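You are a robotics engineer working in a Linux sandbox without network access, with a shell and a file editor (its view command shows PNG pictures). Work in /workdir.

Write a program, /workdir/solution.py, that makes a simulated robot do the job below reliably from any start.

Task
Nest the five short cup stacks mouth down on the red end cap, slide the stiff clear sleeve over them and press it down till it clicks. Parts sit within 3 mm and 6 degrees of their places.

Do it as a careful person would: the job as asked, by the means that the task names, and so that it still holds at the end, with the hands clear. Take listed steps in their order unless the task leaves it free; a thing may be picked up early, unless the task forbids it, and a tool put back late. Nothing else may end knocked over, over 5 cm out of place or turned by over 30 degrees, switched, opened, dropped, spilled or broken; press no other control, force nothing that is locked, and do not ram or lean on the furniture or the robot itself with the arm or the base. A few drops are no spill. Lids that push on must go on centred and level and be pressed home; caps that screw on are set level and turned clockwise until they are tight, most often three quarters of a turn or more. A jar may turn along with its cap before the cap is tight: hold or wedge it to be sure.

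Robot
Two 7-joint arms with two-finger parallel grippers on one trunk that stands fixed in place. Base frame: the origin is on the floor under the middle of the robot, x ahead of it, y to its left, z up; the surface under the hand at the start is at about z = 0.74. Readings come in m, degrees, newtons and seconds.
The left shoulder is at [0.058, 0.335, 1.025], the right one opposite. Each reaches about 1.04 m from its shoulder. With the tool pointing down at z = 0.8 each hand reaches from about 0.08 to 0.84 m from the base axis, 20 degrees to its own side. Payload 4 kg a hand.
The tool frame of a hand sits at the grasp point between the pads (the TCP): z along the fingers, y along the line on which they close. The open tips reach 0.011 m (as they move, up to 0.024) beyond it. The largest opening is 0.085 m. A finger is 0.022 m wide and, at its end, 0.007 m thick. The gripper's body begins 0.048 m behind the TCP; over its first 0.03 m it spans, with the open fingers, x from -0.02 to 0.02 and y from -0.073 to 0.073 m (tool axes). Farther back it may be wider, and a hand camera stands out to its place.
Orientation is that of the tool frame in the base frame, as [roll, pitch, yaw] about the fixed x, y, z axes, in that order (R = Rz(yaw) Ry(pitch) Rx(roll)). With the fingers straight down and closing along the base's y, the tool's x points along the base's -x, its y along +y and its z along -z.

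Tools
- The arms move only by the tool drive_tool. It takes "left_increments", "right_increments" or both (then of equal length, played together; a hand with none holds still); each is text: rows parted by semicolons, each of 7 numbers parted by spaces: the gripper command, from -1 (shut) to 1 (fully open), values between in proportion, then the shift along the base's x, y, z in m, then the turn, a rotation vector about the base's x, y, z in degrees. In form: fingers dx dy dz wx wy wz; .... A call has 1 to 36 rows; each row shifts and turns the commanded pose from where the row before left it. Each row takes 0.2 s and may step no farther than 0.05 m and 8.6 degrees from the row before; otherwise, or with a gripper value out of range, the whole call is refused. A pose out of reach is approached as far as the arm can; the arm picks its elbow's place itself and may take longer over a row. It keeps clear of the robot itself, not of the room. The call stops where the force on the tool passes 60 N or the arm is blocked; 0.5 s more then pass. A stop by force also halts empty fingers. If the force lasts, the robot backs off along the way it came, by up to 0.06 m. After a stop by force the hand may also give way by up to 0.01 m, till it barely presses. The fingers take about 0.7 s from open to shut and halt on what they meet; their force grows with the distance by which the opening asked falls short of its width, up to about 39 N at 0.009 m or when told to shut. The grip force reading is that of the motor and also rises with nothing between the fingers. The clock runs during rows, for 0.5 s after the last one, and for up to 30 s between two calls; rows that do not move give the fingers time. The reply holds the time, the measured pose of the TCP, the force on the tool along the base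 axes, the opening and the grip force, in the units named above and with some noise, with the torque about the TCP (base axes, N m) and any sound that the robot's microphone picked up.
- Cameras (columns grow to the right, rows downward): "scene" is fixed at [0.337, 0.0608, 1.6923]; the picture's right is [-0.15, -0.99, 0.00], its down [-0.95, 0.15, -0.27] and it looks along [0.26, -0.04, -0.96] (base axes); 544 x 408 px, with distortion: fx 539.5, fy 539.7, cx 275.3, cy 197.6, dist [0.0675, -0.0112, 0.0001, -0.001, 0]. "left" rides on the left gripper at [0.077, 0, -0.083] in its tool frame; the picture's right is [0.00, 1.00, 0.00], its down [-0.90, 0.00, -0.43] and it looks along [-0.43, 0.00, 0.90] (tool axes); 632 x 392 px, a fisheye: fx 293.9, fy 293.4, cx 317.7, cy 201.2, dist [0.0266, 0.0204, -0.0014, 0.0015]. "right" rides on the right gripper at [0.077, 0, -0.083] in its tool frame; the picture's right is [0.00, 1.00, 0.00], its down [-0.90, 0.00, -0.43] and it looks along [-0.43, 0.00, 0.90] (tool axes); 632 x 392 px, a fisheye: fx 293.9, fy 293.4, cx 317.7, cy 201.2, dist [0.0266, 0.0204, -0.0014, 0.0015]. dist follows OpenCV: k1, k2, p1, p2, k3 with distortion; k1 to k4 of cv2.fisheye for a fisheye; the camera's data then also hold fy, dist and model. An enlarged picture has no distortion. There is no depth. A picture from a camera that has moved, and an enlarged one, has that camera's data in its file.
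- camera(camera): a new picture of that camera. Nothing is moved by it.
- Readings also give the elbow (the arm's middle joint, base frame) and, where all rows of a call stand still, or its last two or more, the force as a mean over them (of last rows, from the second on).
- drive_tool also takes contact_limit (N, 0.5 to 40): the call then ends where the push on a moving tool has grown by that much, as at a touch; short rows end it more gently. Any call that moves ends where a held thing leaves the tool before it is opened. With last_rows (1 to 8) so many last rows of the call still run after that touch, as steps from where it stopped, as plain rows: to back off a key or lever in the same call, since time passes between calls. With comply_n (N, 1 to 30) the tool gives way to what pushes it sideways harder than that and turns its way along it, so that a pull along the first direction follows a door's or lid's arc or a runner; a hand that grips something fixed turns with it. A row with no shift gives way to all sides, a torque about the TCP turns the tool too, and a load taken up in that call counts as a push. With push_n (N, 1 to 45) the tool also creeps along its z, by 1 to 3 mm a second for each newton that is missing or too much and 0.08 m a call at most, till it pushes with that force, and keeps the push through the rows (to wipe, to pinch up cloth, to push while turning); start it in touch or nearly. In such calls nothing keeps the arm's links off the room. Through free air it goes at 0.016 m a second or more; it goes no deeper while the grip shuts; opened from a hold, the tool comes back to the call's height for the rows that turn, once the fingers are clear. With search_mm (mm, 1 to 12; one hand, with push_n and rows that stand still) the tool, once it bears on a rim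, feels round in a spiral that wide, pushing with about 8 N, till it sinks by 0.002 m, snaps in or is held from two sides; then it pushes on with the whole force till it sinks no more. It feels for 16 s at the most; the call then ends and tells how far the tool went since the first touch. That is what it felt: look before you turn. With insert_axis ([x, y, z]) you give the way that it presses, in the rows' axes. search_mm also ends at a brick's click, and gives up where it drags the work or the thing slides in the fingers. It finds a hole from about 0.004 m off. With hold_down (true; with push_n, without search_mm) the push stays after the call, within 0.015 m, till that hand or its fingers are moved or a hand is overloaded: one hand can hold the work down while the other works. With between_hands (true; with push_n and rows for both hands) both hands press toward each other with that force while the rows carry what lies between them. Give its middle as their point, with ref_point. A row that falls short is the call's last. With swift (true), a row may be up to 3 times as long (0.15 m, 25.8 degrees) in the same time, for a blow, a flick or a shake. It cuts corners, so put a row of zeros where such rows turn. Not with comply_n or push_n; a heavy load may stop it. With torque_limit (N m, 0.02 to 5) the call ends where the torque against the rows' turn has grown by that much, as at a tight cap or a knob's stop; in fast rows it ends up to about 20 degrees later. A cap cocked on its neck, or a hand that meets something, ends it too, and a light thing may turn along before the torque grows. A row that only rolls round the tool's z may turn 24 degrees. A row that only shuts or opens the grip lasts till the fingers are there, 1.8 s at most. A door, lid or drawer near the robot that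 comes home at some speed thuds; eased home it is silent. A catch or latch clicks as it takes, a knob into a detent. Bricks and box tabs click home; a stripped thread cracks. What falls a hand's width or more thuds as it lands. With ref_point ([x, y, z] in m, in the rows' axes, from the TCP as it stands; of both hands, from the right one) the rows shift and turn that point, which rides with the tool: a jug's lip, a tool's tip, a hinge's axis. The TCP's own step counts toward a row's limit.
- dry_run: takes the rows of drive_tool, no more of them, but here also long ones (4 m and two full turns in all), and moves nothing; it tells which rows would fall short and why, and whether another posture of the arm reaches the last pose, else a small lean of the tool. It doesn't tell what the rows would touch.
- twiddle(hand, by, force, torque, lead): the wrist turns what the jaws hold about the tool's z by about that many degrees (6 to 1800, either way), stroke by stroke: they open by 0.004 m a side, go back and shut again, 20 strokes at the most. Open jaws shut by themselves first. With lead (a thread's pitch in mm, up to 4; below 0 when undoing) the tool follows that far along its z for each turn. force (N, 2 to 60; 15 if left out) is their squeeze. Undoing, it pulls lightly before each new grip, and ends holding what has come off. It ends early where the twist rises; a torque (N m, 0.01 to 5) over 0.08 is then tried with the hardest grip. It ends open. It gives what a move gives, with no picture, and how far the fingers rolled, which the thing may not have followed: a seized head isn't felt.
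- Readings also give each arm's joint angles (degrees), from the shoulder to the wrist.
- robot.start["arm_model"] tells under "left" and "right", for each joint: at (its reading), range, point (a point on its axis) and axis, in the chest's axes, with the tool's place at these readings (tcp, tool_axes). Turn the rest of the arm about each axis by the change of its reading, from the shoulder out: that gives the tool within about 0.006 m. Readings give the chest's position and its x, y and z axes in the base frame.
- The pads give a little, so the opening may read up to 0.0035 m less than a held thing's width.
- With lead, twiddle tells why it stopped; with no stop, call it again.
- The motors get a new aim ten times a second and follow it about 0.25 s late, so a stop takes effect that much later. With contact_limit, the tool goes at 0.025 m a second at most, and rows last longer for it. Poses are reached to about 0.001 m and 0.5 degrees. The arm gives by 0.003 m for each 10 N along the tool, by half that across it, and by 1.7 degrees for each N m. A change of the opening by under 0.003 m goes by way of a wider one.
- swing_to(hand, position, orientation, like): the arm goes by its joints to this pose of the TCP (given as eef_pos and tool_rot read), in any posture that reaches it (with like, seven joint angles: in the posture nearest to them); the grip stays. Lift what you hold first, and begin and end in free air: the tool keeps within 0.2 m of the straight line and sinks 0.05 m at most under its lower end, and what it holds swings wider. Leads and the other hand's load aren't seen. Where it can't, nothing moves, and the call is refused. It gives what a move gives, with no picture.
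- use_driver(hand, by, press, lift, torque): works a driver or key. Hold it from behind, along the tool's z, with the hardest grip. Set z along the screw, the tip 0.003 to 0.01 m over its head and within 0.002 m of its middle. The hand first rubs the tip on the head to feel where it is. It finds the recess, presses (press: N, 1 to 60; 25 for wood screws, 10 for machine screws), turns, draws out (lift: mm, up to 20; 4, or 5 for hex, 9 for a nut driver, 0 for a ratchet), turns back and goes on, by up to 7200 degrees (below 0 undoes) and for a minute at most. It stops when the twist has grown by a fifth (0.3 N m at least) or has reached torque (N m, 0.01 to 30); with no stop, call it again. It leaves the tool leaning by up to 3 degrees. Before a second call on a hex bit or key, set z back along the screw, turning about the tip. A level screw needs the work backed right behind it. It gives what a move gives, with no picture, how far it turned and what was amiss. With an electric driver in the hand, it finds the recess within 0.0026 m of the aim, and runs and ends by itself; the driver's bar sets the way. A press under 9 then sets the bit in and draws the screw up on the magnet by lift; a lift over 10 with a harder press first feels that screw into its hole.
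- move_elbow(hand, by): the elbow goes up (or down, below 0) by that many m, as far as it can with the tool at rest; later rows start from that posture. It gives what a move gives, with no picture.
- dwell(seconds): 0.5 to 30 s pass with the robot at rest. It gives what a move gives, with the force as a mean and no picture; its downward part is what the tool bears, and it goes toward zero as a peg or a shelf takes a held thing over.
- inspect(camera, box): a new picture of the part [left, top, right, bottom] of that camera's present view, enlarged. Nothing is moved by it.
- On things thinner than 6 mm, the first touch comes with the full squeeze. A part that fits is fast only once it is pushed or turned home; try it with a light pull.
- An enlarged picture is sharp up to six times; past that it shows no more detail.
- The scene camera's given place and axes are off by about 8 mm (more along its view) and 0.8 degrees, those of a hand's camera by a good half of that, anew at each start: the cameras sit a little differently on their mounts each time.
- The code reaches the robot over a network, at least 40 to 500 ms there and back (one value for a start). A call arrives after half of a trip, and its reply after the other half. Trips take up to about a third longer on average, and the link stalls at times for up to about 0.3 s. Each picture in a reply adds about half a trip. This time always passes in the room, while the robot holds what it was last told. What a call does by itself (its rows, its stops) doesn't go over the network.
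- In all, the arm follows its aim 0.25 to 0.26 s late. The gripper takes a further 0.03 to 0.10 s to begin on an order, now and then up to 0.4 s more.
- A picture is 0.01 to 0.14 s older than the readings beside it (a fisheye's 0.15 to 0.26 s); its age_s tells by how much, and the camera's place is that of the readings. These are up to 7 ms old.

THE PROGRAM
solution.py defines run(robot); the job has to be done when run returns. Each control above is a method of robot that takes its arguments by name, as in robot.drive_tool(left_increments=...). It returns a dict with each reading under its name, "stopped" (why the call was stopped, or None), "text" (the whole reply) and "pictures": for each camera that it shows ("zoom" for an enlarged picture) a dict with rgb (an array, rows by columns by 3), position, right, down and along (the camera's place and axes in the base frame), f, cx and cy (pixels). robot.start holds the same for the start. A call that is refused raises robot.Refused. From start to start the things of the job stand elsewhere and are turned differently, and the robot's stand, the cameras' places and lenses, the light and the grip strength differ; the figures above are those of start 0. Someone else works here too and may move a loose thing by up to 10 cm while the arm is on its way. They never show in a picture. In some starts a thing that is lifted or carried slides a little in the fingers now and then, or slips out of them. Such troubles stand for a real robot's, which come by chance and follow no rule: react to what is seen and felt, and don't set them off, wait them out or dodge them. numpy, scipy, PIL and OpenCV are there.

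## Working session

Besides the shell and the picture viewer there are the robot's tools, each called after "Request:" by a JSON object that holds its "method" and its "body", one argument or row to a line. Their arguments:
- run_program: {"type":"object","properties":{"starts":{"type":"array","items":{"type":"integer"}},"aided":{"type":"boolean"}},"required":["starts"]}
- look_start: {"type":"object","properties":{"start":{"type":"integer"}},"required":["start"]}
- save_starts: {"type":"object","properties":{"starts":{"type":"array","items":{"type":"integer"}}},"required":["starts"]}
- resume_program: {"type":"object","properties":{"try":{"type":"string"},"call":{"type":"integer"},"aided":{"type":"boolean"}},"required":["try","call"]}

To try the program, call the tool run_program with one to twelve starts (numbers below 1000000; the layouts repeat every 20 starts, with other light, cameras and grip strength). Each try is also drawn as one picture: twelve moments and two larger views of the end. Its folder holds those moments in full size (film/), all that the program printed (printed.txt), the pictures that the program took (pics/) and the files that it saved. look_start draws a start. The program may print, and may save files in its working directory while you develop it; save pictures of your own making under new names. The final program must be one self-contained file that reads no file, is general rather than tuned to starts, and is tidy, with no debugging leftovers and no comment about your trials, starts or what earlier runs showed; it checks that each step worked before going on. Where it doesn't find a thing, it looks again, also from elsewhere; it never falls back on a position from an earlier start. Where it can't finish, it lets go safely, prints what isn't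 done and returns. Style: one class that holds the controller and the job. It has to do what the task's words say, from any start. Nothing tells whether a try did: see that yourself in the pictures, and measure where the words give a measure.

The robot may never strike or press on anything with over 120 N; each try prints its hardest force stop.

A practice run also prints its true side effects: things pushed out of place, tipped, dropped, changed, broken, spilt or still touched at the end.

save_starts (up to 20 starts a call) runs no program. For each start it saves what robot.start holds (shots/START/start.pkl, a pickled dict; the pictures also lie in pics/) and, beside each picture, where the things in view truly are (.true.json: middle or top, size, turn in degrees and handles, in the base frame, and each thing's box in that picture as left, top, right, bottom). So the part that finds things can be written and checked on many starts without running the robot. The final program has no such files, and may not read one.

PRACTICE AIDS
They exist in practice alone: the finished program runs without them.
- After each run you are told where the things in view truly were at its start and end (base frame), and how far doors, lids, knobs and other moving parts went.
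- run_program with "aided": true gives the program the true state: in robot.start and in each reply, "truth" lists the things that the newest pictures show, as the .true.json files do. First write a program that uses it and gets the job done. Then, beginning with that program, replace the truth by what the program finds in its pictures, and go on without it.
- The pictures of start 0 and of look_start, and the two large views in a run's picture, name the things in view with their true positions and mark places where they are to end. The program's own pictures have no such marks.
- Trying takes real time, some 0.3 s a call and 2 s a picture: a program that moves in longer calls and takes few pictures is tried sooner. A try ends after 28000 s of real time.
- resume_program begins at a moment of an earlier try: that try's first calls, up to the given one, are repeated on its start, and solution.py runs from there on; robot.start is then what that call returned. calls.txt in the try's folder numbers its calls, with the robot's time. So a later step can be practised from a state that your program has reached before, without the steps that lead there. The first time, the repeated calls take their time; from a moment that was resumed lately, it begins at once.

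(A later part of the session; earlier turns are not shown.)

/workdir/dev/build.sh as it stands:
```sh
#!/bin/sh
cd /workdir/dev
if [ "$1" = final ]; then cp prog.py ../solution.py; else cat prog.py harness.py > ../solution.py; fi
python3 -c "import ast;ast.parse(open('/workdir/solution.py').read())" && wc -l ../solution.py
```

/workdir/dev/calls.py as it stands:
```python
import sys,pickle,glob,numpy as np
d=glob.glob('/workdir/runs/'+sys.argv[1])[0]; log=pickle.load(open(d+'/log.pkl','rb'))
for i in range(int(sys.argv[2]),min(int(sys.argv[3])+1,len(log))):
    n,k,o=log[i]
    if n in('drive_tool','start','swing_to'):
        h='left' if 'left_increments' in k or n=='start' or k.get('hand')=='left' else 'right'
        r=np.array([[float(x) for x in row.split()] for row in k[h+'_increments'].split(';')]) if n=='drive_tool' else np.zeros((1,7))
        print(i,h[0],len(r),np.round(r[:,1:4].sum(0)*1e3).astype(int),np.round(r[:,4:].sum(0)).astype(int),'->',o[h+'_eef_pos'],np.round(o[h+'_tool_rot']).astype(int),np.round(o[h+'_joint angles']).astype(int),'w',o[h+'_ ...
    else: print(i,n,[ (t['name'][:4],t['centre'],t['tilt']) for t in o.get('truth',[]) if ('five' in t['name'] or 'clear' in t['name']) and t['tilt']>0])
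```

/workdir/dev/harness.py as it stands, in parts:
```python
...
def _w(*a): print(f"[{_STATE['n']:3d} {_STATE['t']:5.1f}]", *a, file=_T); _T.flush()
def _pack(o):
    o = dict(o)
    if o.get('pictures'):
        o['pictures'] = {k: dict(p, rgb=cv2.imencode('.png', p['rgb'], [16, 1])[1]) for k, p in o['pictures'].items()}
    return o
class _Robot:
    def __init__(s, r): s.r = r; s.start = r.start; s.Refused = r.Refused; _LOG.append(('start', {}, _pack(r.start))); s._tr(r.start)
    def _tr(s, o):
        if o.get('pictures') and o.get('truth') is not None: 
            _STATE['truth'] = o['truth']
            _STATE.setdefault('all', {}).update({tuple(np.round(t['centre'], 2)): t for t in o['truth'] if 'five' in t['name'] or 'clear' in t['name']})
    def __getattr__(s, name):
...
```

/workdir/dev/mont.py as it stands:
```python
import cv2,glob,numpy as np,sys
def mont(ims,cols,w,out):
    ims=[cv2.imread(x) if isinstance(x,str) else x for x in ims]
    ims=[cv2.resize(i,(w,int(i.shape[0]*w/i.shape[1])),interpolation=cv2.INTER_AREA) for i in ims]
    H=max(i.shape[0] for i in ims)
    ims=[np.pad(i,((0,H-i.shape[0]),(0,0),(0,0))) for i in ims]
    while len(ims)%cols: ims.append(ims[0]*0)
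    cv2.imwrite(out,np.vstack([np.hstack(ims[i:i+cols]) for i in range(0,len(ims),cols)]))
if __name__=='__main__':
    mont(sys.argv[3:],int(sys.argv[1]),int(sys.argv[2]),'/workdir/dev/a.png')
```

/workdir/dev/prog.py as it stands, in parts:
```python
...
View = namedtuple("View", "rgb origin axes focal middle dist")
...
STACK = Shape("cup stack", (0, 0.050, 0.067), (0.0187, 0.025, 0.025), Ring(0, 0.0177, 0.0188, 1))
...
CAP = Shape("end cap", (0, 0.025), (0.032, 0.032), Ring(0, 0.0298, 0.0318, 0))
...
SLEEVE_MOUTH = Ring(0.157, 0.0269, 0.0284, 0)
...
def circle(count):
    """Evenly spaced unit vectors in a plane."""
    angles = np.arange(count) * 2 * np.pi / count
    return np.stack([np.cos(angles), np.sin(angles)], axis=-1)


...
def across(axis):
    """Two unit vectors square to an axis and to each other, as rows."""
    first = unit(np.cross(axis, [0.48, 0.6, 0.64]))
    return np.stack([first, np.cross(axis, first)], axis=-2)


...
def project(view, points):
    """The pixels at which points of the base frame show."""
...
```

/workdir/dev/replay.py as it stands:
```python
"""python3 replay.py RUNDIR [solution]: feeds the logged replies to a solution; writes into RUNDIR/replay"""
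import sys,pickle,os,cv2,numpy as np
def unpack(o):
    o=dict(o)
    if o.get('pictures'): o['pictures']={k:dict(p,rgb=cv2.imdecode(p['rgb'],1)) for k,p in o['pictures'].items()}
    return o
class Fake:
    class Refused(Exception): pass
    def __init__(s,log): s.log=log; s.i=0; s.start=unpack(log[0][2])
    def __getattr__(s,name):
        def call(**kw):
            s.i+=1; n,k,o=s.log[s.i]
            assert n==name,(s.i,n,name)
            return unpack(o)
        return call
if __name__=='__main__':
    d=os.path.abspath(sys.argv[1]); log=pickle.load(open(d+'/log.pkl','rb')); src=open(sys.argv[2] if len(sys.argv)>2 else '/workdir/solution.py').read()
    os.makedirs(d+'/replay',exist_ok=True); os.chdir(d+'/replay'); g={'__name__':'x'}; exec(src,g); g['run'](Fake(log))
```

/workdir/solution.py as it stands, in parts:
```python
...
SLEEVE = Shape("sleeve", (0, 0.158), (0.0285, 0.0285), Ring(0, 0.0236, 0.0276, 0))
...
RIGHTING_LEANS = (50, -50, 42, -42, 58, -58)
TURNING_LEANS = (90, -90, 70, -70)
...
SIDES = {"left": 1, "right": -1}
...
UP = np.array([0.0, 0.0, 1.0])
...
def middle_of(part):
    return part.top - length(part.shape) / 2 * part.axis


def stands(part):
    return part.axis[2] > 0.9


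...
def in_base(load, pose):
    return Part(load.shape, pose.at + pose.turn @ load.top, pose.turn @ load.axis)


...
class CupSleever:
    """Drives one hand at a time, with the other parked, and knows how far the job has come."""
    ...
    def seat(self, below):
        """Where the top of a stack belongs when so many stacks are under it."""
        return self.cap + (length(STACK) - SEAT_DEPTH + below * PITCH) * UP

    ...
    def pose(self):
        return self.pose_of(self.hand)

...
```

```bash
cd /workdir; awk '/\[278 /,/\[386 /' runs/014_start209/trace.txt | grep -v "cand\|dry" | cut -c1-200; python3 dev/calls.py 014_start209 271 297 | cut -c1-230
```

```text
[278 498.7]    width 0.0562 force 13.7 joints [-10.9, 61.1, -27.1, 71.2, -6.7, 39.0, 73.3]
[278 498.7] put_down right nested 5
[282 509.8]    ! None stopped in row 10 (right hand): the force on the tool changed by as mu [0.5695, 0.0464, 0.7714] [0.2, 0.1, 0.9]
[285 515.1] work right nested 5
[285 515.1] inspect_pile right nested 5
[288 519.7]    ring five     q=1.00 d=[  4.3   0.6 -13.7]  <- inspect_pile g
[288 519.7] press_pile right nested 5
[296 535.1]    ring five     q=1.00 d=[  3.9   1.2 -13.2]  <- inspect_pile g
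[296 535.1]    nested 5 sleeved False pile-cap [  3.9   1.2 132.8]
[296 535.1] survey right nested 5
[322 583.2]    SEEN s[555  93 768]@108/0.0 n=1 TRUE 
[322 583.2] rearrange right nested 5
[323 612.0] plan_rearranging right nested 5
[324 612.0]    tipped [-3.   9.5  0. ] -> [669.9 185.3 897.3] [ 0.  0. 10.] grip 0.023 z [ 1.9 -6.1 -7.7] [ 3.7  6.7 -6.4] x [ 2.3 -7.3  6.4] [-3.1 -5.6 -7.7]
[324 612.0]    plan left cost 9.4 top [531.4 168.5 767.8] az -72/61 lean 40
[324 612.0] pick right nested 5
[332 630.1]    width 0.0565 force 17.3 joints [-16.5, 50.2, -22.8, 111.5, -65.9, 23.0, 137.5]
[332 630.1] put_down left nested 5
[335 637.0]    ! None stopped in row 1 (left hand): the held thing left the tool; the comman [0.6713, 0.186, 0.9178] [0.3, 0.4, 0.2]
[335 637.0]    EXC RuntimeError('the sleeve slipped out of the fingers')
[335 637.0] back_off left nested 5
[335 637.0] put_down left nested 5
[341 650.4]    swing left [-20.9, 10.0, 1.5, 91.2, -1.7, 76.2, 22.9] None
[341 650.4] work left nested 5
[341 650.4] inspect_pile left nested 5
[343 654.3]    ring clear    q=0.38 d=[  4.7  -5.6 -18.3]  <- inspect_pile g
[344 654.3]    ring five     q=0.58 d=[ 6.  -6.6 18.8]  <- inspect_pile g
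[345 654.3]    ring five     q=0.92 d=[ 4.9 -4.6 -0.9]  <- inspect_pile g
[345 654.3] press_pile left nested 5
[355 672.9]    ring clear    q=0.50 d=[  5.1  -5.1 -23.8]  <- inspect_pile g
[356 672.9]    ring five     q=0.42 d=[ 6.8 -2.4 12.4]  <- inspect_pile g
[357 672.9]    ring five     q=0.98 d=[ 4.9 -4.6 -0. ]  <- inspect_pile g
[357 672.9]    nested 4 sleeved False pile-cap [  4.9  -4.6 125. ]
[357 672.9] survey left nested 4
[384 723.2]    SEEN c[510   7 762]@152/-0.1 n=2 TRUE 
[384 723.2] rearrange left nested 4
[385 747.3] plan_rearranging left nested 4
271 dry_run []
272 r 12 [ 273  280 -118] [ 16 -24  68] -> [0.7016, -0.1893, 0.946] [-180  -30   69] [-14  47 -28  66  -8  58  69] w 0.0849 0.0   
273 r 5 [   1   -1 -123] [0 0 0] -> [0.7029, -0.1894, 0.8254] [180 -30  69] [-14  56 -28  73  -7  43  74] w 0.0849 0.2   
274 r 6 [  3   8 -20] [0 0 0] -> [0.7071, -0.1823, 0.8059] [-180  -30   69] [-13  58 -28  72  -7  42  74] w 0.0849 0.1   
275 r 2 [-1  1  0] [0 0 0] -> [0.7061, -0.1806, 0.8057] [180 -30  70] [-13  58 -28  73  -7  41  74] w 0.0849 0.1   
276 r 15 [  7  18 -35] [0 0 0] -> [0.7136, -0.1618, 0.7709] [180 -30  69] [-11  62 -27  71  -7  38  74] w 0.0849 0.1   
277 r 4 [0 0 0] [0 0 0] -> [0.7134, -0.1618, 0.7708] [180 -30  69] [-11  62 -27  71  -7  38  74] w 0.0562 13.6   
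278 r 4 [ 0  0 12] [0 0 0] -> [0.7128, -0.1628, 0.7826] [180 -30  69] [-11  61 -27  71  -7  39  73] w 0.0562 13.7   
279 r 8 [  0   0 175] [0 0 0] -> [0.713, -0.1625, 0.9589] [180 -30  69] [-10  48 -27  62  -7  59  66] w 0.0562 14.7   
280 r 12 [-144  210   -2] [ 0  0 39] -> [0.5682, 0.0494, 0.9567] [-180  -30  108] [  7  51 -36  60  -2  68  78] w 0.0562 14.4   
281 r 8 [   0   -2 -171] [0 0 0] -> [0.5695, 0.0459, 0.7862] [180 -31 108] [  6  63 -35  70   0  49  85] w 0.056 13.6   
282 r 14 [ -1   1 -25] [-1  0  0] -> [0.5695, 0.0464, 0.7714] [180 -30 108] [  6  64 -34  70   1  47  85] w 0.056 14.0  row's line, as far along as the tool got 
283 r 4 [0 0 0] [0 0 0] -> [0.5695, 0.0464, 0.7715] [180 -30 108] [  7  64 -34  70   1  48  85] w 0.0852 0.1   
284 r 4 [ 0  0 20] [0 0 0] -> [0.5686, 0.0458, 0.7918] [-180  -30  108] [  6  62 -34  70   1  49  84] w 0.0852 0.1   
285 r 5 [  0   0 158] [0 0 0] -> [0.5688, 0.047, 0.9486] [180 -30 108] [  7  51 -37  62  -1  67  78] w 0.0852 0.0   
286 r 2 [ 0  0 24] [0 0 0] -> [0.5675, 0.0468, 0.9725] [180 -30 108] [  7  50 -37  59  -2  70  77] w 0.0852 0.0   
287 r 14 [ 102 -111    0] [  6  -3 -84] -> [0.6715, -0.065, 0.9729] [-180  -36   24] [25 31  4 91 -7 23  6] w 0.0852 0.1   
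288 inspect []
289 r 3 [  3   1 -20] [-5 10  0] -> [0.6744, -0.0648, 0.954] [180 -25  24] [26 37  6 77 -5 42  4] w 0.0 17.7   
290 r 7 [  0   1 -25] [0 0 0] -> [0.674, -0.0637, 0.9281] [-180  -25   24] [26 38  5 80 -6 37  5] w 0.0 17.7   
291 r 28 [  0   0 -40] [0 0 0] -> [0.6733, -0.0643, 0.887] [-180  -25   24] [26 41  4 83 -6 31  6] w 0.0 17.2   
292 r 4 [ 0  0 20] [0 0 0] -> [0.6742, -0.0642, 0.9075] [-180  -25   24] [26 40  4 82 -6 34  5] w 0.0 17.1   
293 r 3 [ 0  0 42] [0 0 0] -> [0.6745, -0.064, 0.9489] [-180  -25   24] [26 37  5 78 -5 40  5] w 0.0 17.1   
294 r 2 [ 0  0 23] [0 0 0] -> [0.6747, -0.064, 0.9714] [-180  -25   24] [26 36  5 76 -5 43  4] w 0.064 0.0   
295 r 3 [-5 -1  1] [  4 -10   0] -> [0.6698, -0.0645, 0.9731] [180 -36  24] [26 31  4 90 -6 23  5] w 0.064 0.0   
296 inspect []
297 r 10 [-160 -270   86] [ -2  11 -24] -> [0.5098, -0.335, 1.0599] [-180  -25    0] [ 14   3  15 107  -2  45   3] w 0.064 0.0   
```

View /workdir/runs/014_start209/film.png

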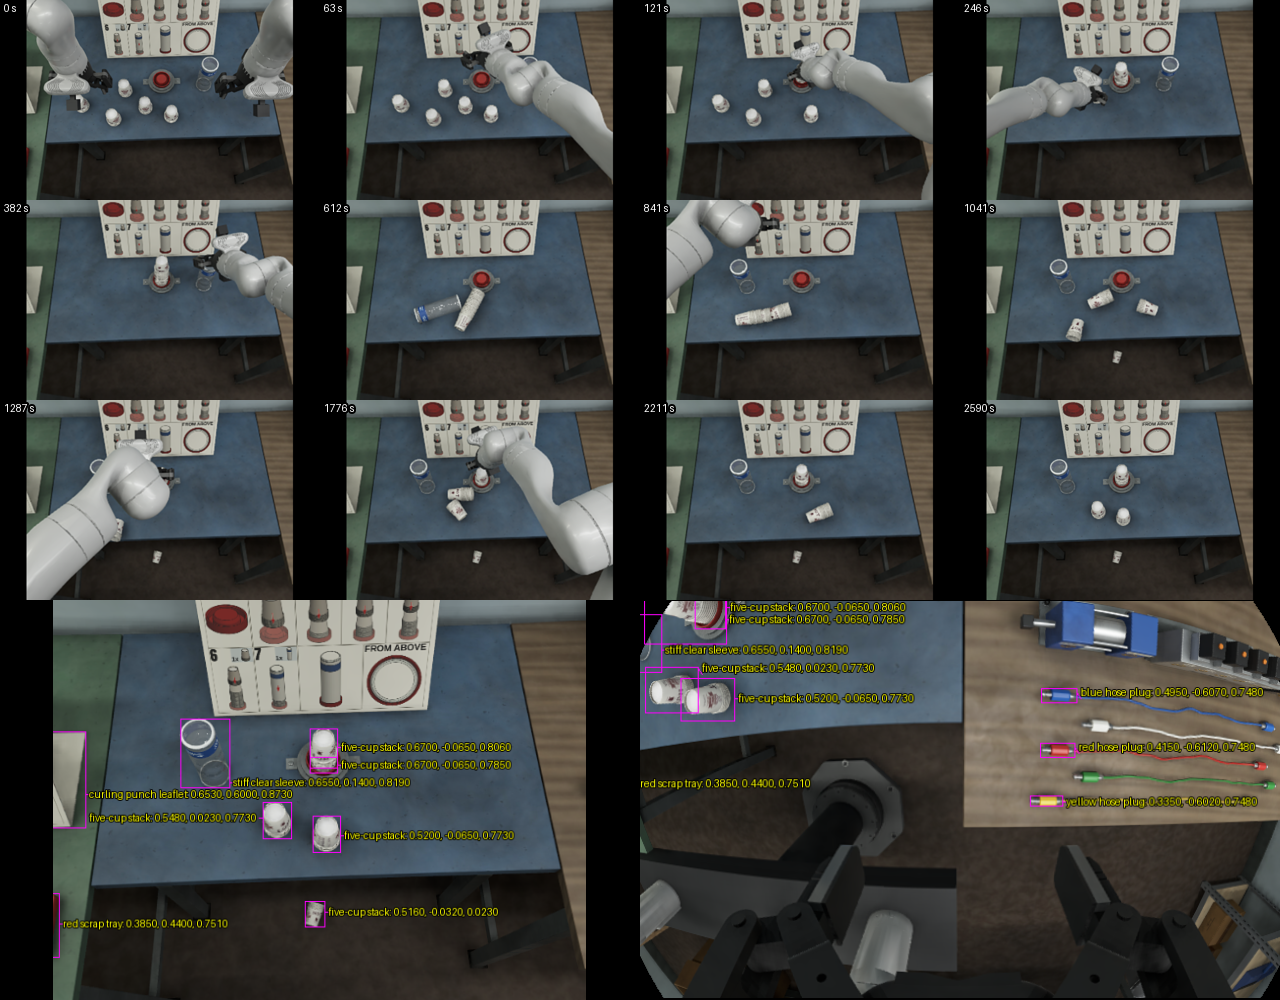

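```bash
cd /workdir; sed -n 268,284p runs/014_start209/calls.txt | cut -c1-120; python3 - <<'E'
import pickle
log=pickle.load(open('/workdir/runs/014_start209/log.pkl','rb'))
rows=[log[i][1] for i in range(272,283)]
src='''import numpy as np, cv2
CALLS=%r
def show(robot,tag):
    o=robot.camera(camera="scene"); cv2.imwrite(f"s_{tag}.png",o["pictures"]["scene"]["rgb"][...,::-1])
    p=robot.camera(camera="right"); cv2.imwrite(f"h_{tag}.png",p["pictures"]["right"]["rgb"][...,::-1])
    T={tuple(t["centre"]):t for x in (o,p) for t in x["truth"] if "five" in t["name"] or "clear" in t["name"]}
    print(tag,[(t["name"][:2],t["centre"],t["tilt"]) for t in T.values() if "clear" in t["name"] or t["tilt"]>1][-2:])
def run(robot):
    for i,k in enumerate(CALLS):
        if i==8:
            r=k["right_increments"].split(";")
            for j in range(0,len(r),3):
                robot.drive_tool(right_increments=";".join(r[j:j+3])); show(robot,f"{272+i}_{j}")
            continue
        o=robot.drive_tool(**k)
        if i in (0,1,4,6,7,9): show(robot,272+i)
''' % rows
open('/workdir/solution.py','w').write(src)
E
```

```text
268 457.7 s drive_tool
269 457.9 s camera
270 482.2 s drive_tool
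271 483.8 s dry_run
272 486.9 s drive_tool
273 488.6 s drive_tool
274 490.5 s drive_tool
275 491.6 s drive_tool
276 495.3 s drive_tool
277 497.2 s drive_tool
278 498.7 s drive_tool
279 501.1 s drive_tool
280 504.2 s drive_tool
281 507.2 s drive_tool
282 509.8 s drive_tool
283 511.7 s drive_tool
284 513.2 s drive_tool
```

Request:
{"method": "resume_program", "body": {
  "try": "014_start209",
  "call": 271,
  "aided": true
}}

```text
start 209: the program ran to its end; ended at 513 s after 34 calls; force stops 0; side effects: none; picture: runs/015_start209/film.png
truly, at the start (base frame, m): five-cup stack middle [0.565, -0.002, 0.773], turned -173.0 degrees; five-cup stack middle [0.524, 0.11, 0.773], turned -136.0 degrees; five-cup stack middle [0.635, 0.071, 0.773], turned 6.0 degrees; five-cup stack middle [0.58, 0.227, 0.773], turned -92.0 degrees; five-cup stack middle [0.53, -0.094, 0.773], turned -54.0 degrees; stiff clear sleeve middle [0.652, -0.223, 0.819], turned -127.0 degrees; red sleeve end cap middle [0.67, -0.065, 0.756], turned -90.0 degrees; red scrap tray middle [0.385, 0.44, 0.751], turned -90.0 degrees; sleeving leaflet middle [0.874, -0.065, 0.873], turned -90.0 degrees
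truly, at the end (base frame, m): five-cup stack middle [0.67, -0.066, 0.785], turned 173.0 degrees; five-cup stack middle [0.669, -0.067, 0.848], turned -151.0 degrees; five-cup stack middle [0.67, -0.066, 0.806], turned -14.0 degrees; five-cup stack middle [0.669, -0.067, 0.869], turned -114.0 degrees; five-cup stack middle [0.669, -0.067, 0.827], turned -67.0 degrees; stiff clear sleeve middle [0.697, -0.303, 0.768], turned -164.0 degrees; red sleeve end cap middle [0.67, -0.065, 0.756], turned -89.0 degrees; nylon pilot cone middle [0.385, 0.56, 0.835], turned -90.0 degrees; new curling die middle [0.385, 0.56, 0.81], turned -90.0 degrees; sleeving leaflet middle [0.874, -0.065, 0.873], turned -90.0 degrees; red scrap tray middle [0.385, 0.44, 0.751], turned -90.0 degrees; curling punch leaflet middle [0.653, 0.6, 0.873], turned -90.0 degrees; worn curling die middle [0.385, 0.665, 0.748], turned -78.0 degrees
272 [('st', [0.697, -0.303, 0.768], 90)]
273 [('st', [0.697, -0.303, 0.768], 90)]
276 [('st', [0.697, -0.303, 0.768], 90)]
278 [('st', [0.697, -0.303, 0.768], 90)]
279 [('st', [0.697, -0.303, 0.768], 90)]
280_0 [('st', [0.697, -0.303, 0.768], 90)]
280_3 [('st', [0.697, -0.303, 0.768], 90)]
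280_6 [('st', [0.697, -0.303, 0.768], 90)]
280_9 [('st', [0.697, -0.303, 0.768], 90)]
281 [('st', [0.697, -0.303, 0.768], 90)]
```

```bash
cd /workdir/dev; python3 - <<'E'
h=open('harness.py').read()
h=h.replace("def __init__(s, r): s.r = r; s.start = r.start; s.Refused","def __init__(s, r):\n        s.r = r; s.start = r.start\n        if 'left' not in (s.start.get('pictures') or {}) or 'right' not in s.start['pictures']:\n            s.start = dict(r.dwell(seconds=0.5)); s.start['pictures'] = {h: r.camera(camera=h)['pictures'][h] for h in SIDES}\n        s.Refused")
h=h.replace("_pack(r.start))); s._tr(r.start)","_pack(s.start))); s._tr(s.start)")
open('harness.py','w').write(h)
E
cat > exp_watch.py <<'E'

_mv = CupSleever.move
def _move(self, goal, pace=None, **options):
    _mv(self, goal, pace, **options)
    if self.load and abs(self.load.axis @ UP) < 2 and (not stands(in_base(self.load, self.pose)) or not stands(in_base(self.load, self.haven))):
        o = self.robot.r.camera(camera=self.hand); p = in_base(self.load, self.pose); o2 = self.robot.r.camera(camera='scene')
        _STATE['k'] = _STATE.get('k', 0) + 1
        cv2.imwrite(f"w_{_STATE['n']:03d}.jpg", np.hstack([o['pictures'][self.hand]['rgb'], o2['pictures']['scene']['rgb'][:392]])[..., ::-1])
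        T = [t for t in o['truth'] + o2['truth'] if ('clear' if p.shape is SLEEVE else 'five') in t['name']]
        t = min(T, key=lambda t: np.linalg.norm(t['centre'] - middle_of(p)), default=None)
        if t: _w('   HELD', p.shape.name, self.grip.depth, 'believed tilt', round(np.degrees(np.arccos(p.axis[2]))), 'true', t['tilt'], 'err', (t['centre'] - middle_of(p)) * 1e3, 'z', round(self.pose.at[2], 3))
CupSleever.move = _move
E
cat > exp_mouth.py <<'E'

_pr = CupSleever.plan_rearranging
def _plan_rearranging(self, part):
    global RIGHTING_LEANS, TURNING_LEANS
    keep = RIGHTING_LEANS, TURNING_LEANS
    if not _STATE.get('once'): RIGHTING_LEANS = TURNING_LEANS = ()
    _STATE['once'] = 1
    p = _pr(self, part); RIGHTING_LEANS, TURNING_LEANS = keep
    return p or _pr(self, part)
CupSleever.plan_rearranging = _plan_rearranging
_fc = CupSleever.find_cap
def _find_cap(self): return np.array([0.67, -0.065, 0.7645])
def _cal(self, cap):
    self.cap = self.pile = cap; self.table = cap[2] - 0.025; self.nested = 5
    self.mount_errors = {'left': np.r_[np.array([-5.4, 4., 12.1]) / 1e3, -.6, -.6, .2], 'right': np.r_[np.array([0.2, 1.2, -7.8]) / 1e3, 0, -.1, 0]}
    self.pile = self.seat(4)
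CupSleever.find_cap = _find_cap; CupSleever.calibrate = _cal
ROUNDS = 4
E
./build.sh; cat exp_watch.py exp_mouth.py >> ../solution.py
```

```text
1320 ../solution.py
```

Request:
{"method": "resume_program", "body": {
  "try": "014_start209",
  "call": 271,
  "aided": true
}}

```text
start 209: the program ran to its end; ended at 832 s after 177 calls; force stops 0; side effects: none; picture: runs/016_start209/film.png
truly, at the start (base frame, m): five-cup stack middle [0.565, -0.002, 0.773], turned -173.0 degrees; five-cup stack middle [0.524, 0.11, 0.773], turned -136.0 degrees; five-cup stack middle [0.635, 0.071, 0.773], turned 6.0 degrees; five-cup stack middle [0.58, 0.227, 0.773], turned -92.0 degrees; five-cup stack middle [0.53, -0.094, 0.773], turned -54.0 degrees; stiff clear sleeve middle [0.652, -0.223, 0.819], turned -127.0 degrees; red sleeve end cap middle [0.67, -0.065, 0.756], turned -90.0 degrees; red scrap tray middle [0.385, 0.44, 0.751], turned -90.0 degrees; sleeving leaflet middle [0.874, -0.065, 0.873], turned -90.0 degrees
truly, at the end (base frame, m): five-cup stack middle [0.67, -0.065, 0.785], turned 173.0 degrees; five-cup stack middle [0.669, -0.065, 0.848], turned -151.0 degrees; five-cup stack middle [0.67, -0.066, 0.806], turned -14.0 degrees; five-cup stack middle [0.669, -0.065, 0.869], turned -113.0 degrees; five-cup stack middle [0.669, -0.065, 0.827], turned -67.0 degrees; stiff clear sleeve middle [0.67, -0.065, 0.831], turned -147.0 degrees; brass cone nut middle [0.385, 0.56, 0.861], turned -90.0 degrees; nylon pilot cone middle [0.385, 0.56, 0.835], turned -90.0 degrees; new curling die middle [0.385, 0.56, 0.81], turned -90.0 degrees; red scrap tray middle [0.385, 0.44, 0.751], turned -90.0 degrees; red hose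 plug middle [0.415, -0.612, 0.748], turned -180.0 degrees; curling punch leaflet middle [0.653, 0.6, 0.873], turned -90.0 degrees; blue hose plug middle [0.495, -0.607, 0.748], turned -180.0 degrees; yellow hose plug middle [0.335, -0.602, 0.748], turned -180.0 degrees; worn curling die middle [0.385, 0.665, 0.748], turned -78.0 degrees
Done: five stacks are nested on the cap and the sleeve has clicked home.
```

```bash
cd /workdir; grep -v "cand\|dry" runs/016_start209/trace.txt | cut -c1-200 | head -70; ls runs/016_start209/w_*
```

```text
[  0   0.0] work None nested 0
[  2 481.9] survey right nested 5
[ 29 527.8]    SEEN s[ 699 -302  768]@-75/0.0 n=1 TRUE s[0.697, -0.303, 0.768]/90
[ 29 527.8] rearrange right nested 5
[ 30 559.2] plan_rearranging right nested 5
[ 35 559.2]    tipped [ 2.5 -9.7  0. ] -> [524.2 -52.  768. ] [-3.1 -9.5  0. ] grip 0.13 z [ 3.4 -4.3 -8.4] [-1.5 -4.8 -8.7] x [ 0.9 -8.7  4.8] [-2.7 -8.2  5. ]
[ 35 559.2]    plan left cost 13.0 top [ 718.8 -378.4  768. ] az -51/-108 lean 33
[ 35 559.2] pick right nested 5
[ 43 579.2]    HELD sleeve 0.13 believed tilt 90 true 90 err [ 0.2 -1.   0.7] z 0.789
[ 43 579.2]    width 0.0569 force 17.7 joints [36.1, 70.6, -14.2, 42.9, 9.4, 34.8, 35.8]
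[ 43 579.2] put_down left nested 5
[ 44 582.0]    HELD sleeve 0.13 believed tilt 90 true 93 err [ 1.  -0.8 -1.1] z 0.918
[ 45 584.5]    HELD sleeve 0.13 believed tilt 91 true 94 err [ 0.8 -1.3 -0.4] z 0.916
[ 46 588.6]    HELD sleeve 0.13 believed tilt 90 true 93 err [-0.3 -1.1 -0.1] z 0.918
[ 47 591.4]    HELD sleeve 0.13 believed tilt 90 true 93 err [ 0.6 -0.4 -0.3] z 0.792
[ 48 594.9]    ! None stopped in row 11 (left hand): the force on the tool changed by as muc [0.5665, 0.0773, 0.7753] [0.2, -0.7, -0.1]
[ 51 600.0] work left nested 5
[ 51 600.0] inspect_pile left nested 5
[ 54 604.2]    ring five     q=0.93 d=[-0.6 -1.5 -8.4] err [ 0.4  0.5 -0.9] tilt 0 <- inspect_pile g
[ 54 604.2]    nested 5 sleeved False pile-cap [ -0.6  -1.5 137.6]
[ 54 604.2] survey left nested 5
[ 80 652.5]    SEEN s[553  23 768]@-108/0.0 n=1 TRUE s[0.552, 0.022, 0.768]/90
[ 80 652.5] rearrange left nested 5
[ 81 685.1] plan_rearranging left nested 5
[ 82 685.1]    tipped [-3.1 -9.5  0. ] -> [ 552.4 -226.8  897.5] [ 0.  0. 10.] grip 0.023 z [ 2.   6.1 -7.7] [-0.4 -7.7 -6.4] x [2.4 7.3 6.4] [ 0.3  6.4 -7.7]
[ 82 685.1]    plan right cost 7.9 top [528.2 -51.9 768. ] az 72/-93 lean 40
[ 82 685.1] pick left nested 5
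[ 91 704.9]    HELD sleeve 0.023 believed tilt 90 true 90 err [-1.4 -1.2  0.7] z 0.78
[ 91 704.9]    width 0.0564 force 13.6 joints [-12.3, 57.2, -41.7, 109.6, -46.7, 2.1, 110.9]
[ 91 704.9] put_down right nested 5
[ 92 707.7]    HELD sleeve 0.023 believed tilt 90 true 90 err [-0.8 -0.8  0. ] z 0.917
[ 93 712.7]    HELD sleeve 0.023 believed tilt 0 true 0 err [0.2 0.2 1.2] z 0.916
[ 94 714.7]    HELD sleeve 0.023 believed tilt 0 true 0 err [-0.4  0.6  1.1] z 0.89
[ 95 718.2]    ! None stopped in row 11 (right hand): the force on the tool changed by as mu [0.5521, -0.2273, 0.8753] [-0.7, 0.5, 0.7]
[ 98 722.9] work right nested 5
[ 98 722.9] inspect_pile right nested 5
[101 727.9]    ring five     q=0.93 d=[-0.5 -3.1 -8.7] err [ 0.5 -1.1 -1.2] tilt 0 <- inspect_pile g
[101 727.9]    nested 5 sleeved False pile-cap [ -0.5  -3.1 137.3]
[101 727.9] survey right nested 5
[109 742.6]    swing right [-20.5, 9.9, 1.8, 91.2, -1.8, 76.2, 22.6] None
[115 749.5]    SEEN  n=1 TRUE 
[115 749.5] rearrange left nested 5
[115 749.5] plan_next_part left nested 5
[115 749.5]    plan right cost 0.2 top [ 551.2 -226.8  897.5] az 12/24 lean 40
[116 763.4] inspect_pile right nested 5
[118 766.9]    ring five     q=0.95 d=[-0.4 -2.8 -9.4] err [ 0.6 -0.8 -1.9] tilt 0 <- inspect_pile g
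[118 766.9]    nested 5 sleeved False pile-cap [ -0.4  -2.8 136.6]
[118 766.9] pick right nested 5
[122 770.8]    ring clear    q=1.00 d=[-0.1 -0.5 -0.6] err [ 0.1 -0.3 -1.1] tilt 0 <- measure straddle
[125 776.5]    ring clear    q=0.66 d=[ 1.   0.2 -1.6] err [ 1.1 -0.1 -2.7] tilt 0 <- measure straddle
[128 780.2]    ring clear    q=0.66 d=[ 0.6 -1.1  0. ] err [ 0.6 -0.2 -2.7] tilt 0 <- measure pick
[129 782.1]    width 0.0564 force 14.0 joints [14.0, 24.4, 3.1, 131.3, 5.4, -15.8, -5.3]
[129 782.1] bring_over_pile right nested 5
[132 788.3] measure_load right nested 5
[133 788.3]    ring mouth    q=0.98 d=[-0.9  0.4  1.9]  <- measure_load g
[134 788.3]    ring clear    q=0.64 d=[-0.5 -0.1  0. ] err [ 0.8 -0.1 -0.9] tilt 0 <- measure measure_load
[134 788.3]    axis [ 0.2 -0.1 57.3]
[134 788.3] feel_way_down right nested 5
[150 822.1]    ! snap stopped in row 7 (right hand): the force on the tool changed by as muc [0.6707, -0.0642, 0.8889] [0.5, 0.2, 0.8]
[150 822.1]    True above home 4.3 width 0.0564 force 13.7 joints [22.5, 37.5, -1.5, 100.4, 24.8, 2.2, -24.0]
[153 827.1] inspect_pile right nested 5
[155 828.2]    ring clear    q=1.00 d=[ 0.1 -0.2 -8. ] err [ 0.1 -0.2 -0.5] tilt 0 <- inspect_pile g
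[155 828.2]    nested 5 sleeved True pile-cap [  0.1  -0.2 145. ]
[156 832.3] cpu 99.849802894
runs/016_start209/w_043.jpg
runs/016_start209/w_044.jpg
runs/016_start209/w_045.jpg
runs/016_start209/w_046.jpg
runs/016_start209/w_047.jpg
runs/016_start209/w_091.jpg
runs/016_start209/w_092.jpg
runs/016_start209/w_093.jpg
runs/016_start209/w_094.jpg
```

```bash
cd /workdir; awk '/\[21[5-9] /,/\[24[0-9] .*survey/' runs/014_start205/trace.txt | grep -v "cand\|dry" | cut -c1-170; python3 dev/calls.py 014_start205 226 240 | cut -c1-170; echo; grep -h "width.*joints\|left the tool" runs/014_start20[0489]/trace.txt | grep -B1 "left the tool" | cut -c1-150 | grep -v "^--" | sed 's/stopped in//; s/the held thing left the tool; the comma*n*//; s/joints.*//'
```

```text
[215 319.2]    ring five     q=0.81 d=[ 0.2  0.6 -8.2]  <- inspect_pile g
[215 319.2]    nested 5 sleeved False pile-cap [  0.2   0.6 137.8]
[215 319.2] pick right nested 5
[219 322.0]    ring clear    q=0.99 d=[-0.9 -0.1  0.1]  <- measure straddle
[222 326.9]    ring clear    q=0.61 d=[ 1.5 -0.2 -1.8]  <- measure straddle
[226 331.1]    ring clear    q=0.56 d=[-0.3 -0.4  0. ]  <- measure pick
[227 332.7]    width 0.0557 force 14.2 joints [10.1, 33.9, 0.3, 109.6, 11.3, -3.6, -10.8]
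[227 332.7] bring_over_pile right nested 5
[230 337.8] measure_load right nested 5
[231 337.8]    ring mouth    q=0.88 d=[-1.3 -0.7  2.3]  <- measure_load g
[232 337.8]    ring clear    q=0.35 d=[-2.2 -1.   0. ]  <- measure measure_load
[232 337.8]    EXC RuntimeError('the sleeve is not where it should be')
[232 337.8] back_off right nested 5
[232 337.8] put_down right nested 5
[236 345.8]    ! None stopped in row 10 (right hand): the force on the tool changed by as mu [0.671, -0.1766, 0.8715] [0.4, -0.6, 0.6]
[243 357.4]    swing right [-21.9, 10.1, -0.2, 91.2, -1.1, 76.2, 22.0] None
[243 357.4] work right nested 5
[243 357.4] inspect_pile right nested 5
[245 360.9]    ring five     q=0.89 d=[ 0.7 -0.2 -8.2]  <- inspect_pile g
[245 360.9]    nested 5 sleeved False pile-cap [  0.7  -0.2 137.8]
[245 360.9] survey right nested 5
226 inspect []
227 r 4 [ 0  0 12] [0 0 0] -> [0.6704, -0.2188, 0.8839] [-180  -40   11] [ 10  34   0 110  11  -4 -11] w 0.0557 14.2   
228 r 3 [ 0 42  1] [ 0  0 13] -> [0.6713, -0.1774, 0.8843] [180 -40  24] [ -2  36 -16 106  20  -1  -4] w 0.0557 14.6   
229 r 8 [  0   0 167] [0 0 0] -> [0.6713, -0.1763, 1.05] [180 -40  24] [-16  25 -37  93  17  27  -2] w 0.0557 14.6   
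230 r 6 [ -1 112   1] [0 0 0] -> [0.6712, -0.065, 1.0527] [-180  -40   24] [  6  27 -26  86  24  30 -18] w 0.0557 14.3   
231 inspect []
232 inspect []
233 r 2 [0 0 0] [0 0 0] -> [0.6712, -0.0653, 1.0528] [-180  -40   24] [  6  27 -26  86  24  30 -18] w 0.0557 13.8   
234 r 6 [  -1 -111   -5] [0 0 0] -> [0.6677, -0.1772, 1.0468] [-180  -40   24] [-15  25 -36  94  16  26  -1] w 0.0557 14.6   
235 r 8 [   3    1 -159] [0 0 0] -> [0.6707, -0.1755, 0.8869] [-180  -40   24] [ -2  36 -17 106  22   0  -6] w 0.0557 14.1   
236 r 13 [  0  -1 -24] [0 0 0] -> [0.671, -0.1766, 0.8715] [-180  -40   24] [ -1  38 -15 107  22  -3  -6] w 0.0557 14.2  row's line, as far along as the tool got 
237 r 4 [0 0 0] [0 0 0] -> [0.6711, -0.1766, 0.8715] [-180  -40   24] [ -1  38 -15 107  22  -3  -6] w 0.0852 0.1   
238 r 4 [ 0  0 20] [0 0 0] -> [0.6705, -0.1761, 0.8905] [-180  -40   24] [ -2  36 -17 106  22   0  -6] w 0.0852 0.1   
239 r 3 [ 0  0 58] [0 0 0] -> [0.6703, -0.1776, 0.947] [-180  -40   24] [ -8  31 -25 103  21  10  -5] w 0.0852 0.1   
240 r 4 [ 0  0 20] [0 0 0] -> [0.6705, -0.1781, 0.9677] [-180  -40   24] [-10  30 -28 101  20  13  -4] w 0.0852 0.1   

[ 66 122.6]    width 0.0408 force 6.9 
[ 68 126.1]    ! None  row 6 (left hand):  [0.6704, -0.0155, 0.8324] [-0.3, -0.2, -0.6]
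[111 238.2]    width 0.0398 force 5.1 
[113 243.6]    ! None  row 15 (right hand):  [0.6571, 0.0843, 0.8464] [0.3, 0.1, 1.5]
[204 390.6]    width 0.0406 force 7.6 
[207 395.4]    ! None  row 1 (left hand):  [0.6355, 0.0894, 0.9057] [-0.4, -1.1, 0.1]
[240 459.9]    ! None  row 4 (left hand):  [0.6272, 0.0901, 0.7895] [0.3, 0.1, 0.1]
[192 315.8]    width 0.041 force 6.1 
[194 320.7]    ! None  row 7 (left hand):  [0.6337, -0.0088, 0.949] [-0.1, -0.3, 0.5]
[170 244.2]    width 0.0411 force 5.5 
[173 250.8]    ! None  row 6 (left hand):  [0.7193, -0.069, 0.9472] [0.0, -0.4, -0.1]
[144 244.3]    width 0.0408 force 6.5 
[146 249.0]    ! thud  row 6 (left hand):  [0.6043, 0.0259, 0.9257] [-0.3, 0.7, 0.5]
[234 393.7]    width 0.0565 force 14.1 
[236 398.1]    ! thud  row 8 (right hand):  [0.6701, -0.1758, 1.0488] [-0.1, 0.6, -0.2]
[332 630.1]    width 0.0565 force 17.3 
[335 637.0]    ! None  row 1 (left hand):  [0.6713, 0.186, 0.9178] [0.3, 0.4, 0.2]
[393 767.9]    width 0.0408 force 5.3 
[437 883.0]    ! None  row 4 (left hand):  [0.5174, 0.16, 0.7674] [-1.2, -0.1, 0.3]
[741 1602.2]    width 0.0406 force 6.5 
[750 1619.0]    ! None  row 7 (right hand):  [0.6731, -0.0642, 0.9085] [1.0, 0.1, -0.1]
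[1093 2462.5]    width 0.039 force 0.7 
[1094 2463.4]    ! None  row 1 (right hand):  [0.5467, -0.2059, 0.7788] [0.4, 0.1, -0.5]
```

```bash
cd /workdir/dev; python3 - <<'E'
import pickle,numpy as np,cv2
from prog import *
from replay import unpack
from mont import mont
ims=[]
for run,ns in (('014_start205',(226,231,232)),('014_start208',None),('014_start209',(243,288,345)),('014_start204',None)):
    log=pickle.load(open(f'../runs/{run}/log.pkl','rb')); R=pickle.load(open(f'../runs/{run}/rings.pkl','rb'))
    if ns is None: ns=[min((r for r in R if r['name']=='clear'),key=lambda r:r['q'])['n']]
    for n in ns:
        r=[r for r in R if r['n']==n]
        if not r: continue
        r=r[0]; im=unpack(log[n][2])['pictures']['zoom']['rgb'][...,::-1].copy(); v=View(*r['view'])
        ring={'five':STACK.ring,'clear':SLEEVE.ring,'mouth':SLEEVE_MOUTH,'end cap':CAP.ring}[r['name']]
        for rad in (ring.inner,ring.outer):
            for p in project(v,r['m']+rad*circle(36)@across(r['axis'])): cv2.circle(im,tuple(p.astype(int)),1,(0,255,0),-1)
        cv2.putText(im,f"{run[-3:]} {n} {r['name']} {r['q']:.2f}",(5,25),0,0.8,(0,0,255),2); ims.append(im)
mont(ims,4,420,'a.png')
E
```

```text
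(no output)
```

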